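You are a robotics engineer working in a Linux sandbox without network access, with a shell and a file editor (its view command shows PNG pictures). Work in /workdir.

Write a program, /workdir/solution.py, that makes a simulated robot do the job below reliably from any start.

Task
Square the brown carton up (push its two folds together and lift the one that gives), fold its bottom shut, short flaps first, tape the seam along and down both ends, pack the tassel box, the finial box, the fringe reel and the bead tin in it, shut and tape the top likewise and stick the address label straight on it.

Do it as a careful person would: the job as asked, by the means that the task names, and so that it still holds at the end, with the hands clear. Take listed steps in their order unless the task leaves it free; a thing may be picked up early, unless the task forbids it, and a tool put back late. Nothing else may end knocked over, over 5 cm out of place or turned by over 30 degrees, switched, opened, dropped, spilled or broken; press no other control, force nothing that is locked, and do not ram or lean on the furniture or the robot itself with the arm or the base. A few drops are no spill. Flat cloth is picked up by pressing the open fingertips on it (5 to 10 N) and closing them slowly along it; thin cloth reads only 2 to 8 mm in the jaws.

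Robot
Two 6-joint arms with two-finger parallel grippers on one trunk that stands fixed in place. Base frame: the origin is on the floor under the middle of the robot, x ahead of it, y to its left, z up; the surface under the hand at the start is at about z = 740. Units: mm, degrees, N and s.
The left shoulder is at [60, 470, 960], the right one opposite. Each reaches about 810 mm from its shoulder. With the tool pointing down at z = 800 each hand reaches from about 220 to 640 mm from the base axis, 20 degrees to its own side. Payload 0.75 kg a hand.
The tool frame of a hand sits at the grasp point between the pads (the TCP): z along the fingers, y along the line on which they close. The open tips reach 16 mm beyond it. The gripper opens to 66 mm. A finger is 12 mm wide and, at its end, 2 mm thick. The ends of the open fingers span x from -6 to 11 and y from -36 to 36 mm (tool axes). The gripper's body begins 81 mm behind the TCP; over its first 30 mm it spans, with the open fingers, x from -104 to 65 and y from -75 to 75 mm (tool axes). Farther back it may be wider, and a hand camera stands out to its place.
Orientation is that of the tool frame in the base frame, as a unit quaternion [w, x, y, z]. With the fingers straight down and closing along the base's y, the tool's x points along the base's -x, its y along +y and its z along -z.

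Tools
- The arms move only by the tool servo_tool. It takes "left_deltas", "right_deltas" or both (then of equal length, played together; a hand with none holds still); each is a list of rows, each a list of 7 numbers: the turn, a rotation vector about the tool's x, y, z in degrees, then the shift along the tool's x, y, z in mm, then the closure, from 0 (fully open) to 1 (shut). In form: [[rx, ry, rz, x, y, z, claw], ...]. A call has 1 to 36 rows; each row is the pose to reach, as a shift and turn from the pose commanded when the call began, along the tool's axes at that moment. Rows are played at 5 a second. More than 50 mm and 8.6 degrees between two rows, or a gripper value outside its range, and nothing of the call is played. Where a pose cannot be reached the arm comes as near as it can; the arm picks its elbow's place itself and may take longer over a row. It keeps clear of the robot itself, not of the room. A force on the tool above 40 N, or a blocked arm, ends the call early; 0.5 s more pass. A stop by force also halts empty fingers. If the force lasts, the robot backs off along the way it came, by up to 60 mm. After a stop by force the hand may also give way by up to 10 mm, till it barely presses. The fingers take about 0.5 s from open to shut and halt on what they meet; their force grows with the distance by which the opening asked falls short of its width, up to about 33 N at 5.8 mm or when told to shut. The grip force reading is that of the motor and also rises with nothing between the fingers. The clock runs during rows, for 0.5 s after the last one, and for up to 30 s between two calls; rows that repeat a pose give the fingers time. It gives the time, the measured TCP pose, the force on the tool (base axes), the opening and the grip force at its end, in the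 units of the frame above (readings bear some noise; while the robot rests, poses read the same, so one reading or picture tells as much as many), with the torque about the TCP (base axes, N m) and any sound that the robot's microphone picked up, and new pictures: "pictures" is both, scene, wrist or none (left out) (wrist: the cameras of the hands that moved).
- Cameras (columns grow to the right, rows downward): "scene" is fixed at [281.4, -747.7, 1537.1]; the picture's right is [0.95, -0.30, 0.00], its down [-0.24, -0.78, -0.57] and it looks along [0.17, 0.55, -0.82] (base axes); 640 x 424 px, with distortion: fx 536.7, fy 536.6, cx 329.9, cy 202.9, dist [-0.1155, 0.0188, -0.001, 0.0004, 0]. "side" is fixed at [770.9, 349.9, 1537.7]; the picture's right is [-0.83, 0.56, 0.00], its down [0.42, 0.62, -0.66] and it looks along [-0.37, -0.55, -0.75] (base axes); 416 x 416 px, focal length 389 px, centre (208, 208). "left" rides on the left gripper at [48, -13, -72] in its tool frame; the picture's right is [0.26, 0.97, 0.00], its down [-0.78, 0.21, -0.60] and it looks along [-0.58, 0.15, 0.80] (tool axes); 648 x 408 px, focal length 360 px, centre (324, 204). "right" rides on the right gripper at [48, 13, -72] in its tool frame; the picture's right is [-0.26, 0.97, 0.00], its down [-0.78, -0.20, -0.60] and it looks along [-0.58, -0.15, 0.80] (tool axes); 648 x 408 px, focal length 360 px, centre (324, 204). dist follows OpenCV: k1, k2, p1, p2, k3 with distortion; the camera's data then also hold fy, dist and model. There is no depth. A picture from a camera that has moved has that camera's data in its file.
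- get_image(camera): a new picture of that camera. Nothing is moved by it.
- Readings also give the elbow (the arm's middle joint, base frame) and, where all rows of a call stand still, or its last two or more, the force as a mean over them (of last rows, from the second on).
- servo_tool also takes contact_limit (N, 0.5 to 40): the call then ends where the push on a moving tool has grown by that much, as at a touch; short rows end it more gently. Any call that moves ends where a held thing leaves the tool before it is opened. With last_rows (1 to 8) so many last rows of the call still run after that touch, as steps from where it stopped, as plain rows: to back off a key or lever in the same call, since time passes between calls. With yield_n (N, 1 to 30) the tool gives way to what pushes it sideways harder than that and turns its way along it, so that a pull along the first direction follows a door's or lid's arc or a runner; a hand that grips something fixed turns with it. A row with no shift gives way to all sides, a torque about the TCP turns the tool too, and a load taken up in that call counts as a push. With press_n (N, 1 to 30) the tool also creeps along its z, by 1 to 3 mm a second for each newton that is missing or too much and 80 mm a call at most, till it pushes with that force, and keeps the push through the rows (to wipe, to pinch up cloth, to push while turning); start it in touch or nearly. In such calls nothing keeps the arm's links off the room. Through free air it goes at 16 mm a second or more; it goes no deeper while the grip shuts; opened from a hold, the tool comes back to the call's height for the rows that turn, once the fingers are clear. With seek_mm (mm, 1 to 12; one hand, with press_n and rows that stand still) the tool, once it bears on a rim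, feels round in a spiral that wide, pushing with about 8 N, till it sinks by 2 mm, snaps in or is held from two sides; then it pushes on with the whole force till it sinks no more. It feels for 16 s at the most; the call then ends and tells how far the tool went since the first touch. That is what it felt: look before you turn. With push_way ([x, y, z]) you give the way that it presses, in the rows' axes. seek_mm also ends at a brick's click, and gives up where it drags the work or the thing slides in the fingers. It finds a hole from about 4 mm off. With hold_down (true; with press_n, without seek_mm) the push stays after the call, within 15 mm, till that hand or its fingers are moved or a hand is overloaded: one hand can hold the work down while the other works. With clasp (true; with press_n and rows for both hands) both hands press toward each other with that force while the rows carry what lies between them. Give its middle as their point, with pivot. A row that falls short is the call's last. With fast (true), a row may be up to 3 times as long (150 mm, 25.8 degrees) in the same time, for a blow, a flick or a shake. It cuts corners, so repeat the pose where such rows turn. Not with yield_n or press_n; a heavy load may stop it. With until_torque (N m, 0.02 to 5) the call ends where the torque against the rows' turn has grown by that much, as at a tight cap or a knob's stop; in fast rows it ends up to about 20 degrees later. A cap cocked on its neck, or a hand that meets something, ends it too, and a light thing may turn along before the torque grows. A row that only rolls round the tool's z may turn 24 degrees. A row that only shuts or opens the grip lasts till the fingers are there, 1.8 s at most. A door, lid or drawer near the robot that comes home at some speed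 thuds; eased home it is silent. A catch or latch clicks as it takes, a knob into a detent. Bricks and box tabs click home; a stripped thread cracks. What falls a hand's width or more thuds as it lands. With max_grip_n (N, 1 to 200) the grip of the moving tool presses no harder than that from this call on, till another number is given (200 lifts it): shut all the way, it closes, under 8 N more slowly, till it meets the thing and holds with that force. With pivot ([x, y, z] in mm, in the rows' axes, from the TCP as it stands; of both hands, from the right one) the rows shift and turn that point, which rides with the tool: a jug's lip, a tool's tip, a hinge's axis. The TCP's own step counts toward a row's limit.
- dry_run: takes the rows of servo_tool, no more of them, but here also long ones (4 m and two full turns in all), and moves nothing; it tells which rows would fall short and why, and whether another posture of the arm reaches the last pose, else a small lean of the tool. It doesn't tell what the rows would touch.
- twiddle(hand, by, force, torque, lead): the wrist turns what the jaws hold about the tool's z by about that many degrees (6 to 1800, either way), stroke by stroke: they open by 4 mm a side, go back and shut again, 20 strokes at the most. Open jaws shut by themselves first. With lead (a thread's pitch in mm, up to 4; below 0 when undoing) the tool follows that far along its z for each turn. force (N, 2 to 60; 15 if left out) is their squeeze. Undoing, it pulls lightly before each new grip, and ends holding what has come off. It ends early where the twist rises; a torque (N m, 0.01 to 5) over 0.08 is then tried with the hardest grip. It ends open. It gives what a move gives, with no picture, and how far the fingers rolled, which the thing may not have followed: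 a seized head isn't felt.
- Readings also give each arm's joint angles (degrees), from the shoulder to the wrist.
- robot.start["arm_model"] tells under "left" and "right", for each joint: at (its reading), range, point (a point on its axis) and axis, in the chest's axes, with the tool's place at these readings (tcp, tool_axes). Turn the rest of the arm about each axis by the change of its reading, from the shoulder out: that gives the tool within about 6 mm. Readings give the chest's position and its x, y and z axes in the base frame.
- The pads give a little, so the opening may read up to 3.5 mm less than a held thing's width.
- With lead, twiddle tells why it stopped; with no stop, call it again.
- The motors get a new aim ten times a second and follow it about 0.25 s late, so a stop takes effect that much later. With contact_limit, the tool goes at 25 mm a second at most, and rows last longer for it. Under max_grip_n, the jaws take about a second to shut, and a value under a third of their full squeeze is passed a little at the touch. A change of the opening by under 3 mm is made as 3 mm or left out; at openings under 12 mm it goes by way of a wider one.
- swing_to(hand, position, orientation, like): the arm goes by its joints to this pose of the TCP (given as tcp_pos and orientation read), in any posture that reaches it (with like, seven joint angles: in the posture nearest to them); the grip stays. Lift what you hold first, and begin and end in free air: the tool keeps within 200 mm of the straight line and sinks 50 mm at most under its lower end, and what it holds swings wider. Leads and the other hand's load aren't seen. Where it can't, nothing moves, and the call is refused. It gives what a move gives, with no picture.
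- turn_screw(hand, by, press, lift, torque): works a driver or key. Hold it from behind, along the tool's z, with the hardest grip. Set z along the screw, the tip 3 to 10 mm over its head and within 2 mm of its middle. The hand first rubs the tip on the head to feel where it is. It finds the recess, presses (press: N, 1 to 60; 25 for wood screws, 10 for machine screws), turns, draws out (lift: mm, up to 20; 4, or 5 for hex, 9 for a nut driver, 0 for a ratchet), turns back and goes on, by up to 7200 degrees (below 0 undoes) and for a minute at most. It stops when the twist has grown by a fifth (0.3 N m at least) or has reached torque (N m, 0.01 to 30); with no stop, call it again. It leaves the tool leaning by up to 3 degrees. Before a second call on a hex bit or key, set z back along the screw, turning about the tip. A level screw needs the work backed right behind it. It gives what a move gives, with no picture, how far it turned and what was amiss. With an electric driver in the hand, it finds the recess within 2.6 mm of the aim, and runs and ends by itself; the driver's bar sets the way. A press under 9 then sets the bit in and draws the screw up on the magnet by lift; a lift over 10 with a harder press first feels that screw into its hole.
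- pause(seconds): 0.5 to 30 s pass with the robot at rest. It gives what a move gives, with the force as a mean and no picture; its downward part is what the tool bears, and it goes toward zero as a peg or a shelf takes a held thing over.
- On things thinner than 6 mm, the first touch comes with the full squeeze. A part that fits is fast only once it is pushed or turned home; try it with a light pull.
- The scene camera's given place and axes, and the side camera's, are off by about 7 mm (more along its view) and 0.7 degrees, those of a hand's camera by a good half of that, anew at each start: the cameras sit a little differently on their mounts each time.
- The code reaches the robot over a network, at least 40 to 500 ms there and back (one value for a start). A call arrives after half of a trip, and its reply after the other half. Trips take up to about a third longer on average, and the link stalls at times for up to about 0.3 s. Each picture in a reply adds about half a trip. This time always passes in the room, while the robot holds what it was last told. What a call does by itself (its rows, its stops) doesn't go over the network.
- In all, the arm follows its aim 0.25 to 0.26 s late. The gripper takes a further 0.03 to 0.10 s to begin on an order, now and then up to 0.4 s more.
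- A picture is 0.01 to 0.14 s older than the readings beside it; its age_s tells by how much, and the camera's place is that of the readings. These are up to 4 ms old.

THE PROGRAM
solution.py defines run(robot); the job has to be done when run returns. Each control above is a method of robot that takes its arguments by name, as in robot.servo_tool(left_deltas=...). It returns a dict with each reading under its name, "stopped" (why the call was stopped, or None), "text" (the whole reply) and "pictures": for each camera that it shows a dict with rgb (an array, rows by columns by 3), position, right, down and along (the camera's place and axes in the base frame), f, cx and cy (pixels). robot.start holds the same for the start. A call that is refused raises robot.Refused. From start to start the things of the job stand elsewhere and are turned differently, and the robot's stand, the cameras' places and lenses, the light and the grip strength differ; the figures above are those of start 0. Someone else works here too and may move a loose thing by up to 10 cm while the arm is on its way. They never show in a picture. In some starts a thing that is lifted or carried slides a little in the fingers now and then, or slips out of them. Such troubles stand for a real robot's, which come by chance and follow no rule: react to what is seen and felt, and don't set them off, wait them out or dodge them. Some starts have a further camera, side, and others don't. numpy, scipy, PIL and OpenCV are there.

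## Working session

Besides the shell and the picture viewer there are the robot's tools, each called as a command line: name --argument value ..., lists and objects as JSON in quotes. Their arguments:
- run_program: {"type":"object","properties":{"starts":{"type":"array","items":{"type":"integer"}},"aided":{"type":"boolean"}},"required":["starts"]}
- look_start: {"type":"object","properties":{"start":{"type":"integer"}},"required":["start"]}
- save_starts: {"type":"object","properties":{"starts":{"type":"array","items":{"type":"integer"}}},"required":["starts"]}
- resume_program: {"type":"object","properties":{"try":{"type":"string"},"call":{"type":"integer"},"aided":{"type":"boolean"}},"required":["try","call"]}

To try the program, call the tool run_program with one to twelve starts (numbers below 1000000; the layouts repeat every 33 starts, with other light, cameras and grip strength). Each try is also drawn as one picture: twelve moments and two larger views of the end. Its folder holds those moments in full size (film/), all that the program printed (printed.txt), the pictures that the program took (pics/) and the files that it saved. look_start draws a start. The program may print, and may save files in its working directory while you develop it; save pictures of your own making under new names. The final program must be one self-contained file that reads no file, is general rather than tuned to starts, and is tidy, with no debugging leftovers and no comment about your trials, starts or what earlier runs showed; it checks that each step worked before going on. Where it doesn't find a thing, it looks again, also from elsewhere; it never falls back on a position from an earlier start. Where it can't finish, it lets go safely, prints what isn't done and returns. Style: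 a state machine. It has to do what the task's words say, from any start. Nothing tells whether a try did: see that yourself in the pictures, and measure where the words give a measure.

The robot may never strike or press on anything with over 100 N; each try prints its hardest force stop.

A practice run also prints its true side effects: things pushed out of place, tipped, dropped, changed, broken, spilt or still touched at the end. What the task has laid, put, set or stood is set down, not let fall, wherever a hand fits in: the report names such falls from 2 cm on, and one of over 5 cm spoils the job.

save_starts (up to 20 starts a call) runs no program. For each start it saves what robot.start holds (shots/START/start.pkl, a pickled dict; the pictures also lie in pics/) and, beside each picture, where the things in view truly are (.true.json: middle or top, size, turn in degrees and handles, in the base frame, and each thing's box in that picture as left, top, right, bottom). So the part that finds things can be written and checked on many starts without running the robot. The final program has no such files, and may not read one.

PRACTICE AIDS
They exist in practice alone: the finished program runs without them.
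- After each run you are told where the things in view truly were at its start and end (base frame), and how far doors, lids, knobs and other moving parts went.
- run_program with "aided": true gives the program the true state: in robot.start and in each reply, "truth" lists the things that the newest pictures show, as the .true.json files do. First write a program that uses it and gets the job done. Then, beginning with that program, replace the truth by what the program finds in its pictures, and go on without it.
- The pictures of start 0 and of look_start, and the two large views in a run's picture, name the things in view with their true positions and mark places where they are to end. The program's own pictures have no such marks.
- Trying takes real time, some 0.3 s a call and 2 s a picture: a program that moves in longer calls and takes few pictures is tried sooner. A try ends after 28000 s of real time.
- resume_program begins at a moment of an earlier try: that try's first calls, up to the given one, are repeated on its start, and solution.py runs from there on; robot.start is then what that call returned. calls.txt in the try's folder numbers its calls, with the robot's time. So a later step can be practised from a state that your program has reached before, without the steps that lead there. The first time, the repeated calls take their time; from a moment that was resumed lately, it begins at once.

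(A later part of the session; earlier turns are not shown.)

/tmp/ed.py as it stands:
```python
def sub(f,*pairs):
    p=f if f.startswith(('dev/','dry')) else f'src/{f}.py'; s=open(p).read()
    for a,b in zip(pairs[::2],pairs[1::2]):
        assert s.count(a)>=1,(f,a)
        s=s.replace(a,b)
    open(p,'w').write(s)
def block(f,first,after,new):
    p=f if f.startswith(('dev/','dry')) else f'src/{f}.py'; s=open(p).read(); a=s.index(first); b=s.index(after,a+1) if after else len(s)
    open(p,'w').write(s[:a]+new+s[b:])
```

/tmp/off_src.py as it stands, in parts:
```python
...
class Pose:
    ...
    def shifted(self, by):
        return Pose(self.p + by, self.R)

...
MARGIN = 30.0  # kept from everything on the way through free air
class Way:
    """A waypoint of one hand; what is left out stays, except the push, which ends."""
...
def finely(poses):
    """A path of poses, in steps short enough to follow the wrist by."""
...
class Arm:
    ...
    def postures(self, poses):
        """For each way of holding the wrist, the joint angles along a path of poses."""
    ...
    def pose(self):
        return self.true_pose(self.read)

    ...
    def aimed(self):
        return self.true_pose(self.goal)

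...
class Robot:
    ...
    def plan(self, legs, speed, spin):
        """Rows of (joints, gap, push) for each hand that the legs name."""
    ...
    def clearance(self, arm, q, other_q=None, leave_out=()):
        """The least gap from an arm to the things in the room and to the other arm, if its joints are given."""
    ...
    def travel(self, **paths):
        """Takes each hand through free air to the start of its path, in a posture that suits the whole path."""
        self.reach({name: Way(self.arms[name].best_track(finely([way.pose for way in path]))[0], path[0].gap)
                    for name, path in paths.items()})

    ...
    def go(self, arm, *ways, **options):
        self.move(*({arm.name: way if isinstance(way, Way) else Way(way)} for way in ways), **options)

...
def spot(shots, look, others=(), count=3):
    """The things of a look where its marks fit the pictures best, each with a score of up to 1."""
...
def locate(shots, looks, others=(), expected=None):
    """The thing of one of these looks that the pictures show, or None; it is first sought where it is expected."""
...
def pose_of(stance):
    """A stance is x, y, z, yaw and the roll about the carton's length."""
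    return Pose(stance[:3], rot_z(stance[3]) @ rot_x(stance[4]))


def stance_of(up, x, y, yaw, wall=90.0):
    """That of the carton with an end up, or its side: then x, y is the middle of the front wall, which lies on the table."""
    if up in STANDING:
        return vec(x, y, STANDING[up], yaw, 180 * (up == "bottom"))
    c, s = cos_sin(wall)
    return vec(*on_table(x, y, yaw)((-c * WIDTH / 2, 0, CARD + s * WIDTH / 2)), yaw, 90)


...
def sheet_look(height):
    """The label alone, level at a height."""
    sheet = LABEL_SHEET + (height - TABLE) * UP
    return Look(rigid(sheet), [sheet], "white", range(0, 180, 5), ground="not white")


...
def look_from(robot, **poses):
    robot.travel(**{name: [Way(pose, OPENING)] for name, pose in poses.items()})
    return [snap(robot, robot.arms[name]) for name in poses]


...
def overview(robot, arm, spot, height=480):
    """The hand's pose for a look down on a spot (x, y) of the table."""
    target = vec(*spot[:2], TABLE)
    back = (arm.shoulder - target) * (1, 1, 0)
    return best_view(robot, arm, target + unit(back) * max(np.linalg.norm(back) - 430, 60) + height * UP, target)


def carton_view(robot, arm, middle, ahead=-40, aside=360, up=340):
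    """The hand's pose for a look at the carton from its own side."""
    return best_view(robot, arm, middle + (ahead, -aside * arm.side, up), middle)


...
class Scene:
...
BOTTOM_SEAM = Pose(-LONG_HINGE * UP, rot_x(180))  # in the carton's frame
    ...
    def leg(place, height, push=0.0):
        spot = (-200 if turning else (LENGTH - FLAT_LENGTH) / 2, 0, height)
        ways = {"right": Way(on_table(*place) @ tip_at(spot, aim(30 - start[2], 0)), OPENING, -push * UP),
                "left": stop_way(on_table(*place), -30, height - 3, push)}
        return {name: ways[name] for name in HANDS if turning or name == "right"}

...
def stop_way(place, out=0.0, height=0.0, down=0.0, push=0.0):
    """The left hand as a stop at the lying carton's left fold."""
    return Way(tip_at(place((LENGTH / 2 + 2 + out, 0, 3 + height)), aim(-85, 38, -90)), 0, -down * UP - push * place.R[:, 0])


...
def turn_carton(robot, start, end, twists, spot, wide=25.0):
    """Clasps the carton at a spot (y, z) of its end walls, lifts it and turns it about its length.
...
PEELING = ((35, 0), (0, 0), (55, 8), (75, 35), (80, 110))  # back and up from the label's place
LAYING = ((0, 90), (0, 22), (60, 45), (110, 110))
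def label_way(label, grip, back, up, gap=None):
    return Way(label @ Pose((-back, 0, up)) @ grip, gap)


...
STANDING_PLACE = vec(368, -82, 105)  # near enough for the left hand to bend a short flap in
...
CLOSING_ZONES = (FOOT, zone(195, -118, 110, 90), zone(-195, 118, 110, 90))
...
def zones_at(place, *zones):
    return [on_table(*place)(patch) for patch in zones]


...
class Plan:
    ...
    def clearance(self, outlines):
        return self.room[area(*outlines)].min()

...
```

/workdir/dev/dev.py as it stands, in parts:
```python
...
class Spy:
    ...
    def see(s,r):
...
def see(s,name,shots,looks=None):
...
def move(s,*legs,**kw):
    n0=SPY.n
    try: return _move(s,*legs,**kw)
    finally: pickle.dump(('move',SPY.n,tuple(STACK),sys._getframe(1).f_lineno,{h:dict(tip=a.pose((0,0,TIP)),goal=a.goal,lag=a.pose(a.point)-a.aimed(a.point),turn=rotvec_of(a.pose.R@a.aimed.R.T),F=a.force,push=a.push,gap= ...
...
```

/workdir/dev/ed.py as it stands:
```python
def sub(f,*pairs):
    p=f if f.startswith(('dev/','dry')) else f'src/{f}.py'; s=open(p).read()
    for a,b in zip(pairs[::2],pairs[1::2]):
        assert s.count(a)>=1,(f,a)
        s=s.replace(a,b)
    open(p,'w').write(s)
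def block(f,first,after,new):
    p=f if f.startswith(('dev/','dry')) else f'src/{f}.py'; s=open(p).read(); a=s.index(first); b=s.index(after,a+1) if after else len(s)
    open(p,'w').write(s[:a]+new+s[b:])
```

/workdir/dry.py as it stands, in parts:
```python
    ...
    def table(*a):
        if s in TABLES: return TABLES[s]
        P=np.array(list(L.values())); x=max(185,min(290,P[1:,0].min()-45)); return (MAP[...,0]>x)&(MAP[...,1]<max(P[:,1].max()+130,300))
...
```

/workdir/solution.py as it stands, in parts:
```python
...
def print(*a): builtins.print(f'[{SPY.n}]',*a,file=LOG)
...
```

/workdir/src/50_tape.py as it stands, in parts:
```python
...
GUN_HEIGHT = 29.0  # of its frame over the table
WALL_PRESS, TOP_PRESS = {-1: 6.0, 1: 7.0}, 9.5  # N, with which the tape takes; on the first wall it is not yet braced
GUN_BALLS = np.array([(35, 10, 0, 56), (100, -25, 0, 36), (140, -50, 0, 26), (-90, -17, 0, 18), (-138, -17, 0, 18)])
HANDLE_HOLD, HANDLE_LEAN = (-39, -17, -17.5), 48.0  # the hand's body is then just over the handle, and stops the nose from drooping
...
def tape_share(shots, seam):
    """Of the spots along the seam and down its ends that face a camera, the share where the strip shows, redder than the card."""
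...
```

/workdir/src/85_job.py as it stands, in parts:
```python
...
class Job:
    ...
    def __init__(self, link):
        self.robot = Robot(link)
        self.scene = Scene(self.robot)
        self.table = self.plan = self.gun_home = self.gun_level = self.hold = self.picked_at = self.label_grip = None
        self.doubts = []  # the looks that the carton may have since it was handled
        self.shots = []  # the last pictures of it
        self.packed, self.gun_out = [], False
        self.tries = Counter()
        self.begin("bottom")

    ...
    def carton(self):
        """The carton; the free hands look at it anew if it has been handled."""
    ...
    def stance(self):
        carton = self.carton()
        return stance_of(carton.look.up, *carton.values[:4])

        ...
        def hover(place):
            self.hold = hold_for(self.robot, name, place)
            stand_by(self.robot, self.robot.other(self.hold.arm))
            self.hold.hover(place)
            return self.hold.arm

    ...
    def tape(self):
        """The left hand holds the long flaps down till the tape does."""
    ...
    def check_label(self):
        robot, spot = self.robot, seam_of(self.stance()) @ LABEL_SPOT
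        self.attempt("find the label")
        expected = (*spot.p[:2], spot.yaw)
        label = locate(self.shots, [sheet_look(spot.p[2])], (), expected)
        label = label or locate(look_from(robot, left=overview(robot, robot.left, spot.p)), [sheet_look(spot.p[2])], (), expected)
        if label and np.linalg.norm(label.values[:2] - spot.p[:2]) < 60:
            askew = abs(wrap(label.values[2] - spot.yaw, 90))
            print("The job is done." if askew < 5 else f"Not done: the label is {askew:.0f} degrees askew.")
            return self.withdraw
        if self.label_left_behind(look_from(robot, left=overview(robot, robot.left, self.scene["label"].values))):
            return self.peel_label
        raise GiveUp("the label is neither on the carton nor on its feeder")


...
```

```bash
cd /workdir && cat src/30_seeing.py
```

```text
# ---------------------------------------------------------------- seeing
# A thing is a set of convex parts. It is first spotted by its colour; then its outline is fitted to the pictures.

FINGERS_IN_VIEW = (((0, 78), (212, 78), (240, 115), (232, 155), (105, 408), (0, 408)),
                   ((408, 185), (425, 146), (458, 143), (648, 232), (648, 408), (428, 408)))  # open; left camera
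TINTS = {"table": ((110, 205), (0.06, 0.52), 0.08), "tan": ((17, 47), (0.2, 0.6), 0.25),
         "purple": ((235, 320), (0.12, 1), 0.12), "yellow": ((45, 75), (0.15, 1), 0.2),
         "red": ((335, 14), (0.25, 1), 0.2)}  # hue, saturation, least value
ERROR_SPREAD = vec(1.5, 0.6, 0.6, 3, 1.2, 1.5, 5, 5, 3, 3, 3, 3, 0.3, 0.3, 0.3)
CELL = 2.5  # of the map of the table
MAP = np.stack(np.meshgrid(np.arange(130, 830, CELL), np.arange(-880, 520, CELL), 0.0), -1)[:, :, 0]


def covered(size, parts, margin=0):
    """The mask that convex sets of pixels cover."""
    mask = np.zeros(size, np.uint8)
    for pixels in parts:
        cv2.fillConvexPoly(mask, cv2.convexHull(np.round(np.clip(pixels, -9e3, 9e3) * 8).astype(np.int32)), 1, shift=3)
    return cv2.dilate(mask, np.ones((2 * margin + 1,) * 2, np.uint8)) > 0


def sample(image, pixels, order=0, outside=0):
    return map_coordinates(image, [pixels[..., 1], pixels[..., 0]], order=order, cval=outside)


class Shot:
    """A picture of a hand's camera."""

    def __init__(self, arm, picture, other_balls):
        self.arm, self.joints = arm, arm.read
        axes = np.column_stack([picture[name] for name in ("right", "down", "along")])
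        self.mount = arm.forward(arm.read).inverse() @ Pose(picture["position"], axes)
        self.focal, self.centre = picture["f"], vec(picture["cx"], picture["cy"]) - 0.5
        self.rgb = cv2.GaussianBlur(np.float32(picture["rgb"]) / 255, (0, 0), 0.7)
        self.hsv = cv2.cvtColor(self.rgb, cv2.COLOR_RGB2HSV)
        self.size = self.rgb.shape[:2]
        fingers = covered(self.size, [vec(*corners) for corners in FINGERS_IN_VIEW])[:, ::-arm.side]
        self.free = ~fingers & ~self.cover([block(middle, [1.8 * radius] * 3) for middle, radius in zip(*other_balls)], 6)

    def camera(self):
        errors = self.arm.errors
        return self.arm.true_pose(self.joints) @ Pose(self.mount.p + errors[9:12], turn(errors[12:]) @ self.mount.R)

    def depth(self, points):
        return self.camera().inverse()(points)[..., 2]

    def project(self, points, camera=None):
        local = (camera or self.camera()).inverse()(points)
        return self.focal * local[..., :2] / np.maximum(local[..., 2:], 20) + self.centre

    def cover(self, parts, margin=0):
        camera = self.camera()
        ahead = [part for part in parts if camera.inverse()(part)[:, 2].max() > 30]
        return covered(self.size, [self.project(part, camera) for part in ahead], margin)

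    def shows(self, point):
        return self.depth(point) > 30 and sample(self.free, self.project(block(point, (90, 90, 0)))).all()

    def colours(self, pixels):
        return np.stack([sample(self.rgb[..., channel], pixels, 1) for channel in range(3)], -1)

    def tinted(self, tint):
        hue, saturation, value = np.moveaxis(self.hsv, 2, 0)
        if tint == "white":
            table = np.median(np.append(value[self.tinted("table")], 0.6))
            return (value > 0.45 + 0.55 * table) & (saturation < 0.25)
        if tint == "not white":
            return ~self.tinted("white")
        if tint == "pale":  # glare bleaches yellow
            return self.tinted("white") | self.tinted("yellow")
        (low, high), (weakest, strongest), darkest = TINTS[tint]
        return ((hue - low) % 360 <= (high - low) % 360) & (saturation >= weakest) & (saturation <= strongest) & (value >= darkest)

    def beside(self, things):
        """Where the picture is free of the robot and of these things."""
        return self.free & ~self.cover([part for thing in things for part in thing.parts()], 3)


class Look:
    """How a kind of thing shows.

    Its shape gives convex parts for x, y, yaw and `more` values, each a usual value and its spread; the last `loose`
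    parts are too rough to be fitted. It is spotted by marks of a tint on a ground, at one of its yaws.
    `up` tells which side of it is up.
    """

    def __init__(self, shape, marks, tint, yaws, more=(), ground="table", loose=0, up=None):
        self.shape, self.marks, self.tint, self.yaws = shape, marks, tint, yaws
        self.more, self.ground, self.loose, self.up = np.reshape(more, (-1, 2)), ground, loose, up


class Thing:
    """A thing of some look at some place."""

    def __init__(self, look, x, y, yaw):
        self.look = look
        self.guess = vec(x, y, yaw, *look.more[:, 0])
        self.spread = vec(100, 100, 30 if len(look.yaws) > 1 else 0.01, *look.more[:, 1])
        self.values = self.guess.copy()

    def parts(self):
        return self.look.shape(*self.values)

    @property
    def place(self):
        return on_table(*self.values[:3])


def on_table(x, y, yaw):
    return Pose((x, y, TABLE), rot_z(yaw))


def rigid(*parts):
    """The shape of a thing whose parts are given round the middle of its foot."""
    return lambda x, y, yaw: [on_table(x, y, yaw)(part) for part in parts]


def tint_maps(shots, height, tints, others):
    """For the cells of the map at a height: whether any picture shows them, and the share in which they have each tint."""
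    counts, *votes = np.zeros((1 + len(tints), *MAP.shape[:2]), np.float32)
    for shot in shots:
        pixels = shot.project(MAP + height * UP)
        seen = sample(shot.beside(others), pixels) & (shot.depth(MAP + height * UP) > 30)
        counts += seen
        for tint, vote in zip(tints, votes):
            vote += seen & sample(shot.tinted(tint), pixels)
    return [np.minimum(counts, 1), *(vote / np.maximum(counts, 1) for vote in votes)]


def spot(shots, look, others=(), count=3):
    """The things of a look where its marks fit the pictures best, each with a score of up to 1."""
    def mean(image, mask):
        return cv2.filter2D(image, -1, mask / mask.sum(), borderType=cv2.BORDER_CONSTANT)

    height = TABLE + np.mean([mark[:, 2].max() for mark in look.marks])
    seen, own, ground = tint_maps(shots, height, (look.tint, look.ground), others)
    half = int(max(np.linalg.norm(mark[:, :2], axis=1).max() for mark in look.marks) / CELL) + 9
    scores = []
    for yaw in look.yaws:
        outline = [(mark @ rot_z(yaw).T)[:, :2] / CELL + half for mark in look.marks]
        inside, near, far = (covered((2 * half + 1,) * 2, outline, margin) for margin in (0, 2, 7))
        scores.append(mean(own, inside) * mean(ground - own, far & ~near) / np.maximum(mean(seen, far & ~near), 0.5))
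    best, found = np.max(scores, axis=0), []
    for _ in range(count):
        _, score, _, (column, row) = cv2.minMaxLoc(best)
        yaw = look.yaws[np.argmax([image[row, column] for image in scores])]
        found.append((score, Thing(look, *MAP[row, column, :2], yaw)))
        cv2.circle(best, (column, row), 14, 0, -1)
    return found


class Sighting:
    """Where a picture shows the outline of a thing, sought within a reach in pixels of where it should be."""

    def __init__(self, shot, thing, reach, others=()):
        self.shot, self.thing = shot, thing
        parts = thing.parts()
        corners = np.vstack(parts)
        pixels, depths = shot.project(corners), shot.depth(corners)
        self.slack = max(2, 1.5 * shot.focal / max(depths.mean(), 100))  # the pixels by which a good fit may miss
        ends, shares, first = [np.zeros((0, 2), int)], [np.zeros(0)], 0
        for part in parts[:len(parts) - thing.look.loose]:
            hull = first + cv2.convexHull(np.float32(pixels[first:first + len(part)]), returnPoints=False).ravel()
            first += len(part)
            for a, b in zip(hull, np.roll(hull, -1)):
                length = np.linalg.norm(pixels[b] - pixels[a])
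                if min(depths[[a, b]]) > 50 and length > 3:
                    count = max(int(length / 8), 1)
                    ends.append(np.tile((a, b), (count, 1)))
                    shares.append((np.arange(count) + 0.5) / count)
        self.ends, self.shares = np.vstack(ends), np.concatenate(shares)
        along = pixels[self.ends[:, 1]] - pixels[self.ends[:, 0]]
        self.normals = along[:, ::-1] * (1, -1) / np.linalg.norm(along, axis=1, keepdims=True)
        self.found = shot.project(self.points(corners))
        free, own = shot.beside(others), shot.cover(parts[:1] if thing.look.tint == "white" else parts)
        self.keep(np.all([sample(free & ~own, self.found + step * self.normals) for step in (2.5, 5)], axis=0))
        self.search(reach, free)

    def keep(self, which):
        self.ends, self.shares, self.normals, self.found = (
            field[which] for field in (self.ends, self.shares, self.normals, self.found))

    def search(self, reach, free):
        """Moves each point to the nearest step from the thing to its ground, and there to the colour between them.

        A point at an edge before some other background neither counts for the thing nor against it.
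        """
        shot = self.shot
        ground = shot.tinted("not white" if self.thing.look.tint == "white" else self.thing.look.ground)
        steps = np.arange(-reach - 3, reach + 4)
        lines = self.found[:, None] + (steps[:, None] + 0.5) * self.normals[:, None]
        outside, inside = (sliding_window_view(sample(mask & free, lines), 7, axis=1) for mask in (ground, ~ground))
        edges = inside[..., :3].all(2) & outside[..., 3:].all(2)
        nearest = np.argmin(np.abs(steps[3:-3]) + 1e3 * ~edges, axis=1)
        within, beyond = (shot.colours(self.found + step * self.normals) for step in (-3, 3))
        plain = np.linalg.norm(within - beyond, axis=1) < 0.12 * np.linalg.norm(within, axis=1)
        self.sought = np.sum(edges.any(1) | plain | outside[:, reach].any(1))
        self.found = self.found + steps[3:-3][nearest, None] * self.normals
        self.keep(edges.any(1))
        fine = np.arange(-3, 3.1, 0.5)
        for _ in range(2):
            lines = self.found[:, None] + fine[:, None] * self.normals[:, None]
            colours = shot.colours(lines)
            step = colours[:, 0] - colours[:, -1]
            share = ((colours - colours[:, -1:]) * step[:, None]).sum(2) / ((step ** 2).sum(1, keepdims=True) + 1e-6)
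            self.found = self.found + (np.clip(share, 0, 1).sum(1, keepdims=True) - len(fine) / 2) / 2 * self.normals

    def points(self, corners):
        shares = self.shares[:, None]
        return (1 - shares) * corners[self.ends[:, 0]] + shares * corners[self.ends[:, 1]]

    def misses(self, camera=None, corners=None):
        """By how many pixels the thing's outline lies outside what the picture shows."""
        points = self.points(np.vstack(self.thing.parts()) if corners is None else corners)
        return ((self.shot.project(points, camera) - self.found) * self.normals).sum(1)


def nudged(values, compute):
    """What is computed with each of the values made a hundredth greater in turn."""
    results = []
    for i in range(len(values)):
        values[i] += 0.01
        results.append(compute())
        values[i] -= 0.01
    return results


def adjust(sightings, scale, arms=()):
    """Moves the things, and the errors of these arms, till the outlines fit; misses beyond the scale count little."""
    sightings = [sighting for sighting in sightings if len(sighting.found)]
    unknowns = {arm: (arm.errors, np.zeros(len(ERROR_SPREAD)), ERROR_SPREAD) for arm in arms}
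    unknowns.update({s.thing: (s.thing.values, s.thing.guess, s.thing.spread) for s in sightings})
    if not sightings:
        return
    bounds = np.cumsum([0, *(len(values) for values, _, _ in unknowns.values())])
    columns = {owner: np.arange(low, high) for owner, low, high in zip(unknowns, bounds, bounds[1:])}
    for _ in range(3):
        values, guess, spread = (np.concatenate(field) for field in zip(*unknowns.values()))
        matrix, slope = np.diag(spread ** -2.0), (values - guess) / spread ** 2
        shapes = {thing: [np.vstack(parts) for parts in (thing.parts(), *nudged(thing.values, thing.parts))]
                  for thing in {s.thing for s in sightings}}
        cameras = {shot: [shot.camera(), *(nudged(shot.arm.errors, shot.camera) if shot.arm in arms else ())]
                   for shot in {s.shot for s in sightings}}
        for s in sightings:
            (camera, *other_cameras), (corners, *other_corners) = cameras[s.shot], shapes[s.thing]
            misses = s.misses(camera, corners)
            changes = 100 * (np.array([*(s.misses(camera, other) for other in other_corners),
                                       *(s.misses(other, corners) for other in other_cameras)]) - misses)
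            which = np.r_[columns[s.thing], columns.get(s.shot.arm, np.zeros(0, int))]
            weighted = changes / (1 + (misses / scale) ** 2) / max(scale, 1.5) ** 2
            matrix[np.ix_(which, which)] += weighted @ changes.T
            slope[which] += weighted @ misses
        step = np.linalg.solve(matrix, slope)
        for owner, (values, _, _) in unknowns.items():
            values -= step[columns[owner]]


def fit(shots, things, reaches=(24, 12, 6, 4), arms=(), others=()):
    """Fits things to pictures, coarse to fine; gives the last sightings."""
    for reach in reaches:
        sightings = [Sighting(shot, thing, reach, [other for other in (*things, *others) if other is not thing])
                     for shot in shots for thing in things]
        adjust(sightings, reach / 4, arms)
    return sightings


def agreement(sightings):
    """The number of outline points that lie where the pictures show an edge, and their share."""
    near = sum(int((np.abs(sighting.misses()) < sighting.slack).sum()) for sighting in sightings)
    return near, near / max(sum(sighting.sought for sighting in sightings), 1)


def locate(shots, looks, others=(), expected=None):
    """The thing of one of these looks that the pictures show, or None; it is first sought where it is expected."""
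    def worth(thing):
        near, share = agreement(fit(shots, [thing], (30, 15, 8, 4), others=others))
        return share * min(near / 20, 1) * (abs(thing.values[2] - thing.guess[2]) < 40)

    hoped = [] if expected is None else [Thing(look, *expected) for look in looks]
    rated = [(worth(thing), thing) for thing in hoped]
    if not any(fitting > 0.6 for fitting, _ in rated):
        spotted = [(worth(thing), score, thing) for look in looks for score, thing in spot(shots, look, others) if score > 0.12]
        rated = [(fitting * score, thing) for fitting, score, thing in spotted if fitting > 0.55]
    return max(rated, key=lambda pair: pair[0], default=(0, None))[1]


def view(arm, eye, target, roll=0.0):
    """The hand's pose that has its camera at the eye, with the target between and above the fingertips."""
    along, right = unit((-0.58, -0.15 * arm.side, 0.8)), unit((-0.26 * arm.side, 0.97, 0))
    mount = Pose((48, 13 * arm.side, -72), axes_zy(along, np.cross(along, right)))
    sight = vec(*target) - vec(*eye)
    outward = heading(azimuth(vec(*target) - arm.shoulder) + roll)
    return Pose(eye, axes_zy(sight, outward + UP)) @ Pose((0, 0, 0), rot_x(-10)) @ mount.inverse()
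```

```bash
cd /workdir && grep -h REFUSED runs/07*/log.txt runs/068*/log.txt | cut -c1-200 | head; cat > final.sh <<'E'
#!/bin/bash
# final.sh : solution.py = the sources alone
cd /workdir; python3 - <<'P'
import glob
open('solution.py','w').write('\n\n\n'.join(open(f).read().strip('\n') for f in sorted(glob.glob('src/[1-8]*.py')))+'\n')
P
python3 -m py_compile solution.py
E
chmod +x final.sh; ./final.sh; python3 - <<'E'
import ast,re,collections
s=open('/workdir/solution.py').read(); t=ast.parse(s)
words=collections.Counter(re.findall(r'[A-Za-z_]\w*',s))
defs=set()
for n in ast.walk(t):
    if isinstance(n,(ast.FunctionDef,ast.ClassDef)): defs.add(n.name)
    if isinstance(n,ast.Name) and isinstance(n.ctx,ast.Store): defs.add(n.id)
    if isinstance(n,ast.Attribute) and isinstance(n.ctx,ast.Store): defs.add(n.attr)
    if isinstance(n,ast.alias): defs.add(n.asname or n.name)
print('once:',[d for d in defs if words[d]<2 and not d.startswith('__')])
for f in ast.walk(t):
    if isinstance(f,ast.FunctionDef):
        st={n.id for n in ast.walk(f) if isinstance(n,ast.Name) and isinstance(n.ctx,ast.Store)}|{a.arg for a in f.args.args}
        ld={n.id for n in ast.walk(f) if isinstance(n,ast.Name) and isinstance(n.ctx,ast.Load)}
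        u=st-ld-{'_','self'}
        if u: print('unused in',f.name,u)
L=[len(l) for l in s.split('\n')]; print(len(L),'lines; >120:',sum(x>120 for x in L),'>130:',sum(x>130 for x in L),'max',max(L))
E
python3 -m pyflakes solution.py 2>&1 | head -3; python3 -m pycodestyle --max-line-length=140 solution.py 2>&1 | head -3
```

```text
[129]    REFUSED swing_to it found no way there; nothing moved
once: []
2225 lines; >120: 47 >130: 14 max 143
python3.13: No module named pyflakes
python3.13: No module named pycodestyle
```

```bash
cd /workdir && awk 'length>124 {print FILENAME":"FNR": "$0}' src/[1-8]*.py | sed 's/^src\///'
```

```text
20_arms.py:340:             needed = [np.interp(np.linalg.norm(places - places[end], axis=1), (130, 230), (min(gaps[end] - 5, MARGIN), MARGIN))
30_seeing.py:72:         return ((hue - low) % 360 <= (high - low) % 360) & (saturation >= weakest) & (saturation <= strongest) & (value >= darkest)
30_seeing.py:282:         spotted = [(worth(thing), score, thing) for look in looks for score, thing in spot(shots, look, others) if score > 0.12]
35_things.py:34:     """That of the carton with an end up, or its side: then x, y is the middle of the front wall, which lies on the table."""
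35_things.py:80:          "tape gun": Look(rigid(*GUN_PARTS), [drum((35.5, 10.5, 29), (72, 72, 50)), GUN_HANDLE], "red", range(-90, 91, 5), loose=2),
40_carton.py:22:     """Presses on the flat carton and draws it over the table, from its place by these others; turning it takes both hands."""
40_carton.py:32:     robot.travel(**{name: [leg(place, height)[name] for place, height in ((start, 60), (start, 10), (end, 10))] for name in leg(start, 0)})
40_carton.py:39:     return Way(tip_at(place((LENGTH / 2 + 2 + out, 0, 3 + height)), aim(-85, 38, -90)), 0, -down * UP - push * place.R[:, 0])
40_carton.py:65:     robot.go(right, fold(wall + 7, 0, 6, force), fold(wall + 11, 0, -11, force), fold(wall + 14, 0, 2, force), speed=30, spin=12)
40_carton.py:71:     robot.move({"left": stop_way(place, 8, 15), "right": Way(right.aimed.shifted(-50 * given * place.R[:, 0] - 10 * place.R[:, 0]))},
40_carton.py:79:         return Way(place @ tip_at(fold_point(angle, inset, up) + 30 * np.sign(axes[2, 1]) * axes[:, 1], axes), 60, -push * UP)
40_carton.py:93:     robot.go(right, *(over[-1].pose.shifted(place.R @ step) for step in ((-5, 0, 0), (-70, 0, 50), (-110, 0, 100))), speed=80)
40_carton.py:107:         return {"left": Way(poses["left"], OPENING, push * across), "right": Way(poses["right"], OPENING, -push * across), **pace}
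40_carton.py:199:         return {name: long_way(seam, name, angle, 62, push, off), other: long_way(seam, other, 0, -8, push * cos_sin(angle)[0], off)}
40_carton.py:218:     robot.go(left, long_way(seam, "left", 0, 0, off=15), long_way(seam, "left", 0, 85, off=15), hold_way(seam, 75, OPENING, 0, -12), speed=110)
40_carton.py:219:     robot.go(left, hold_way(seam, 45, OPENING, 0, -10), hold_way(seam, 20, 54, 5, 2), hold_way(seam, 0, ASTRIDE, 10, 9), speed=50)
50_tape.py:10: HANDLE_HOLD, HANDLE_LEAN = (-39, -17, -17.5), 48.0  # the hand's body is then just over the handle, and stops the nose from drooping
50_tape.py:165:     """Of the spots along the seam and down its ends that face a camera, the share where the strip shows, redder than the card."""
60_goods.py:7: STOWAGE = {"tassel box": (1, None), "finial box": (-1, None), "fringe reel": (1, "tassel box"), "bead tin": (-1, "finial box")}
70_label.py:17:     """The left hand's pose in the label's frame, with one finger over its free end and one under it; and the room it has."""
70_label.py:19:         peeling, laying = (max(arm.postures(finely([label_way(place, grip, *step).pose for step in steps])), key=arm.track_room)
70_label.py:75:         legs += [{"right": dab(here, 10), "rows": 2}, {"right": dab(there, 10)}, {"right": dab(there, 0, 7), "rows": 3}, {"rows": 1}]
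80_places.py:56:         edges = [scene.robot.things[name].distance(MAP.reshape(-1, 3) + (TABLE + 70) * UP) < 0 for name in ("platform", "leaflet")]
80_places.py:80:         best = max((vec(*place) for place in places), key=lambda place: worth(place) - np.linalg.norm((place - now) * (1, 1, 8)) / 100)
85_job.py:63:                 robot.go(arm, *(arm.hover(arm.goal, share * min(1000 - arm.pose.p[2], 200)) for share in (0.3, 0.6, 1)), speed=100)
85_job.py:86:             self.shots = look_from(robot, **{free[0].name: carton_view(robot, free[0], middle, -50, 130, 420)}) if len(free) == 1 else []
85_job.py:264:         turn_carton(self.robot, start, stance_of("bottom", *STANDING_PLACE), (0, 180), (20, -15), 25 + 55 * np.tan(np.radians(slant)))
85_job.py:328:         share = tape_share(self.shots + look_from(robot, right=carton_view(robot, robot.right, seam((-60, 0, 0)), 90, 280, 220)), seam)
85_job.py:342:             return self.scene.see("carton", self.shots, [look]) and tape_share(self.shots, pose_of(self.stance()) @ BOTTOM_SEAM)
85_job.py:384:         if ease < 9 and self.carton().values[1] > aside[1] + 20 and self.plan.clearance(zones_at(aside, *CLOSING_ZONES)) > 5:
85_job.py:407:         label = label or locate(look_from(robot, left=overview(robot, robot.left, spot.p)), [sheet_look(spot.p[2])], (), expected)
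```

```bash
cd /workdir && cp -r src /tmp/src_before && cat > dev/wrap.py <<'E'
# wraps code lines over 120 columns at the shallowest comma / for / and / or inside brackets
import glob,io,tokenize,ast
LIM=120
for f in sorted(glob.glob('/workdir/src/[1-8]*.py')):
    s0=s=open(f).read(); skip=set()
    while True:
        L=s.split('\n'); long=[i for i,l in enumerate(L) if len(l)>LIM and l not in skip]
        if not long: break
        i=long[0]; stack=[]; C=[]; toks=list(tokenize.generate_tokens(io.StringIO(s).readline)); fs=0
        for k,t in enumerate(toks):
            if t.type==tokenize.FSTRING_START: fs+=1
            if t.type==tokenize.FSTRING_END: fs-=1
            if fs: continue
            if t.type==tokenize.OP and t.string in '([{': stack.append(t.end[1])
            elif t.type==tokenize.OP and t.string in ')]}': stack.pop()
            elif t.start[0]==i+1 and stack:
                if t.string==',' and toks[k+1].type not in (tokenize.NL,tokenize.COMMENT): C.append((len(stack),1,t.end[1],stack[-1]))
                elif t.string in ('for','if','and','or','&'): C.append((len(stack),0,t.start[1],stack[-1]))
        C=[(d,p,c,ind) for d,p,c,ind in C if len(L[i][:c].rstrip())<=LIM and ind+len(L[i][c:].lstrip())<=LIM and L[i][:c].strip()]
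        if not C or '  # ' in L[i]: print('BY HAND',f[13:],i+1,L[i]); skip.add(L[i]); continue
        d,p,c,ind=min(C,key=lambda x:(x[0],x[1],-min(len(L[i][:x[2]]),100),-x[2]) if x[1]==0 else (x[0],x[1],abs(x[2]-85),0))
        new=[L[i][:c].rstrip(),' '*ind+L[i][c:].lstrip()]; print('\n'.join(new)); L[i:i+1]=new; s='\n'.join(L)
    assert ast.dump(ast.parse(s))==ast.dump(ast.parse(s0)); open(f,'w').write(s)
E
python3 - <<'E'
exec(open('dev/ed.py').read())
sub('30_seeing','''        return ((hue - low) % 360 <= (high - low) % 360) & (saturation >= weakest) & (saturation <= strongest) & (value >= darkest)
''','''        of_hue = (hue - low) % 360 <= (high - low) % 360
        return of_hue & (saturation >= weakest) & (saturation <= strongest) & (value >= darkest)
''')
sub('35_things','"""That of the carton with an end up, or its side: then x, y is the middle of the front wall, which lies on the table."""',
 '"""That of the carton with an end up, or its side: then x, y is the middle of the wall that it lies on."""')
sub('40_carton','"""Presses on the flat carton and draws it over the table, from its place by these others; turning it takes both hands."""',
 '"""Presses on the flat carton and draws it over the table by way of the stops; turning it takes both hands."""',
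'''    robot.travel(**{name: [leg(place, height)[name] for place, height in ((start, 60), (start, 10), (end, 10))] for name in leg(start, 0)})
''','''    outline = (leg(start, 60), leg(start, 10), leg(end, 10))
    robot.travel(**{name: [ways[name] for ways in outline] for name in outline[0]})
''','''    robot.move({"left": stop_way(place, 8, 15), "right": Way(right.aimed.shifted(-50 * given * place.R[:, 0] - 10 * place.R[:, 0]))},
''','''    robot.move({"left": stop_way(place, 8, 15), "right": Way(right.aimed.shifted(-(10 + 50 * given) * place.R[:, 0]))},
''')
sub('50_tape','''HANDLE_HOLD, HANDLE_LEAN = (-39, -17, -17.5), 48.0  # the hand's body is then just over the handle, and stops the nose from drooping''',
'''HANDLE_HOLD, HANDLE_LEAN = (-39, -17, -17.5), 48.0  # so the hand's body bears on the handle if the nose droops''',
'"""Of the spots along the seam and down its ends that face a camera, the share where the strip shows, redder than the card."""',
'"""Of the spots along the seam and down its ends that face a camera, the share that are as red as tape."""',
'WALL_PRESS, TOP_PRESS = {-1: 6.0, 1: 7.0}, 9.5  # N, with which the tape takes; on the first wall it is not yet braced',
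'WALL_PRESS, TOP_PRESS = {-1: 6.0, 1: 7.0}, 9.5  # N on the right end, the left end and the flaps')
sub('70_label','''"""The left hand's pose in the label's frame, with one finger over its free end and one under it; and the room it has."""''',
'''"""The left hand's pose in the label's frame, a finger over and under its free end; and the room that it has."""''',
'''        peeling, laying = (max(arm.postures(finely([label_way(place, grip, *step).pose for step in steps])), key=arm.track_room)
                           for place, steps in ((label, PEELING), (spot, LAYING)))
''','''        paths = ([label_way(place, grip, *step).pose for step in steps] for place, steps in ((label, PEELING), (spot, LAYING)))
        peeling, laying = (max(arm.postures(finely(path)), key=arm.track_room) for path in paths)
''')
sub('85_job','''            self.shots = look_from(robot, **{free[0].name: carton_view(robot, free[0], middle, -50, 130, 420)}) if len(free) == 1 else []
''','''            self.shots = []
            if len(free) == 1:
                self.shots += look_from(robot, **{free[0].name: carton_view(robot, free[0], middle, -50, 130, 420)})
''','''                robot.go(arm, *(arm.hover(arm.goal, share * min(1000 - arm.pose.p[2], 200)) for share in (0.3, 0.6, 1)), speed=100)
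''','''                rise = min(1000 - arm.pose.p[2], 200)
                robot.go(arm, *(arm.hover(arm.goal, share * rise) for share in (0.3, 0.6, 1)), speed=100)
''','''        turn_carton(self.robot, start, stance_of("bottom", *STANDING_PLACE), (0, 180), (20, -15), 25 + 55 * np.tan(np.radians(slant)))
''','''        wide = 25 + 55 * np.tan(np.radians(slant))
        turn_carton(self.robot, start, stance_of("bottom", *STANDING_PLACE), (0, 180), (20, -15), wide)
''','''        share = tape_share(self.shots + look_from(robot, right=carton_view(robot, robot.right, seam((-60, 0, 0)), 90, 280, 220)), seam)
''','''        end_view = carton_view(robot, robot.right, seam((-60, 0, 0)), 90, 280, 220)
        share = tape_share(self.shots + look_from(robot, right=end_view), seam)
''','''            return self.scene.see("carton", self.shots, [look]) and tape_share(self.shots, pose_of(self.stance()) @ BOTTOM_SEAM)
''','''            fits = self.scene.see("carton", self.shots, [look])
            return fits and tape_share(self.shots, pose_of(self.stance()) @ BOTTOM_SEAM)
''','''        if ease < 9 and self.carton().values[1] > aside[1] + 20 and self.plan.clearance(zones_at(aside, *CLOSING_ZONES)) > 5:
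''','''        crowded = ease < 9 and self.carton().values[1] > aside[1] + 20
        if crowded and self.plan.clearance(zones_at(aside, *CLOSING_ZONES)) > 5:
''','''        expected = (*spot.p[:2], spot.yaw)
        label = locate(self.shots, [sheet_look(spot.p[2])], (), expected)
        label = label or locate(look_from(robot, left=overview(robot, robot.left, spot.p)), [sheet_look(spot.p[2])], (), expected)
''','''        looks, expected = [sheet_look(spot.p[2])], (*spot.p[:2], spot.yaw)
        label = locate(self.shots, looks, (), expected)
        label = label or locate(look_from(robot, left=overview(robot, robot.left, spot.p)), looks, (), expected)
''')
sub('20_arms','''            needed = [np.interp(np.linalg.norm(places - places[end], axis=1), (130, 230), (min(gaps[end] - 5, MARGIN), MARGIN))
                      for end in (0, -1)]
''','''            needed = [np.interp(np.linalg.norm(places - places[end], axis=1), (130, 230),
                                (min(gaps[end] - 5, MARGIN), MARGIN)) for end in (0, -1)]
''')
E
python3 dev/wrap.py
```

```text
        return max(self.postures(poses),
                   key=lambda t: min(self.track_room(t), 20) - np.abs(t[0] - self.goal).max() / 100)
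        tracks = {name: np.vstack([np.linspace(a, b, 8 + 24 * (i == 2))
                                   for i, (a, b) in enumerate(zip(route, route[1:]))])
        self.free = ~fingers & ~self.cover([block(middle, [1.8 * radius] * 3) for middle, radius in zip(*other_balls)],
                                           6)
BY HAND 30_seeing.py 121     """For the cells of the map at a height: whether any picture shows them, and the share in which they have each tint."""
        spotted = [(worth(thing), score, thing) for look in looks for score, thing in spot(shots, look, others)
                   if score > 0.12]
    return Look(shape, marks, "tan", range(70, 161, 6), [(wall, 6), (far, 6), (short, 4), (near, 6), (short, 4)],
                up=end)
         "tape gun": Look(rigid(*GUN_PARTS), [drum((35.5, 10.5, 29), (72, 72, 50)), GUN_HANDLE],
                          "red", range(-90, 91, 5), loose=2),
    spotted = {name: spot(shots[:4], LOOKS[name], count=1)[0]
               for name in ("carton", "label", "tassel box", "fringe reel")}
BY HAND 39_scene.py 30         """Looks down on where a thing was last seen, then on one spot of the table after another; gives the pictures."""
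    turning = abs(end[2] - start[2]) > 3 and min(left.room(q),
                                                 robot.clearance(left, q, leave_out=("carton", "table"))) > 5
    return Way(tip_at(place((LENGTH / 2 + 2 + out, 0, 3 + height)), aim(-85, 38, -90)),
               0, -down * UP - push * place.R[:, 0])
    robot.travel(left=[stop_way(place, 20, 60), stop_way(place)],
                 right=[fold(wall, -20, 5, up=60), fold(wall), *rising])
    robot.go(right, fold(wall + 7, 0, 6, force), fold(wall + 11, 0, -11, force),
             fold(wall + 14, 0, 2, force), speed=30, spin=12)
        return Way(place @ tip_at(fold_point(angle, inset, up) + 30 * np.sign(axes[2, 1]) * axes[:, 1], axes),
                   60, -push * UP)
    robot.go(right, *(over[-1].pose.shifted(place.R @ step) for step in ((-5, 0, 0), (-70, 0, 50), (-110, 0, 100))),
             speed=80)
        return {"left": Way(poses["left"], OPENING, push * across),
                "right": Way(poses["right"], OPENING, -push * across), **pace}
        return {name: long_way(seam, name, angle, 62, push, off),
                other: long_way(seam, other, 0, -8, push * cos_sin(angle)[0], off)}
    robot.go(left, long_way(seam, "left", 0, 0, off=15), long_way(seam, "left", 0, 85, off=15),
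             hold_way(seam, 75, OPENING, 0, -12), speed=110)
    robot.go(left, hold_way(seam, 45, OPENING, 0, -10), hold_way(seam, 20, 54, 5, 2),
             hold_way(seam, 0, ASTRIDE, 10, 9), speed=50)
BY HAND 50_tape.py 82     """The gun's tilts at the upper edges of both end walls, as square to them as the arm reaches; None if it does not."""
    robot.move({"right": on_wall(-1, LEG, low), "rows": 3},
               {"right": on_wall(-1, -34, low + (first - low) / 3)}, speed=30)
STOWAGE = {"tassel box": (1, None), "finial box": (-1, None), "fringe reel": (1, "tassel box"),
           "bead tin": (-1, "finial box")}
        paths = ([label_way(place, grip, *step).pose for step in steps]
                 for place, steps in ((label, PEELING), (spot, LAYING)))
BY HAND 70_label.py 51     """Brings the left hand over the spot; gives the right camera's picture, and whether it has the label in the fingers."""
        legs += [{"right": dab(here, 10), "rows": 2}, {"right": dab(there, 10)},
                 {"right": dab(there, 0, 7), "rows": 3}, {"rows": 1}]
        edges = [scene.robot.things[name].distance(MAP.reshape(-1, 3) + (TABLE + 70) * UP) < 0
                 for name in ("platform", "leaflet")]
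                   key=lambda place: min(self.clearance(zones_at(place, *zones)),
                                         20) - np.linalg.norm(place - wish) / 12)
        best = max((vec(*place) for place in places),
                   key=lambda place: worth(place) - np.linalg.norm((place - now) * (1, 1, 8)) / 100)
                    *swept(FOOT,
                           (self.opening, STANDING_PLACE, self.closing, self.turning, PACKING_PLACE, self.closing)),
            worth = np.min([cv2.erode(np.float32(np.min(rooms, axis=0)), np.uint8(foot)),
                            near - 230, 570 - near, 590 - far,
        place, looks = self.plan.turning, [standing_look("top", 0, 0, 0), lying_look(90, 2, 90),
                                           self.standing(shut=True)]
```

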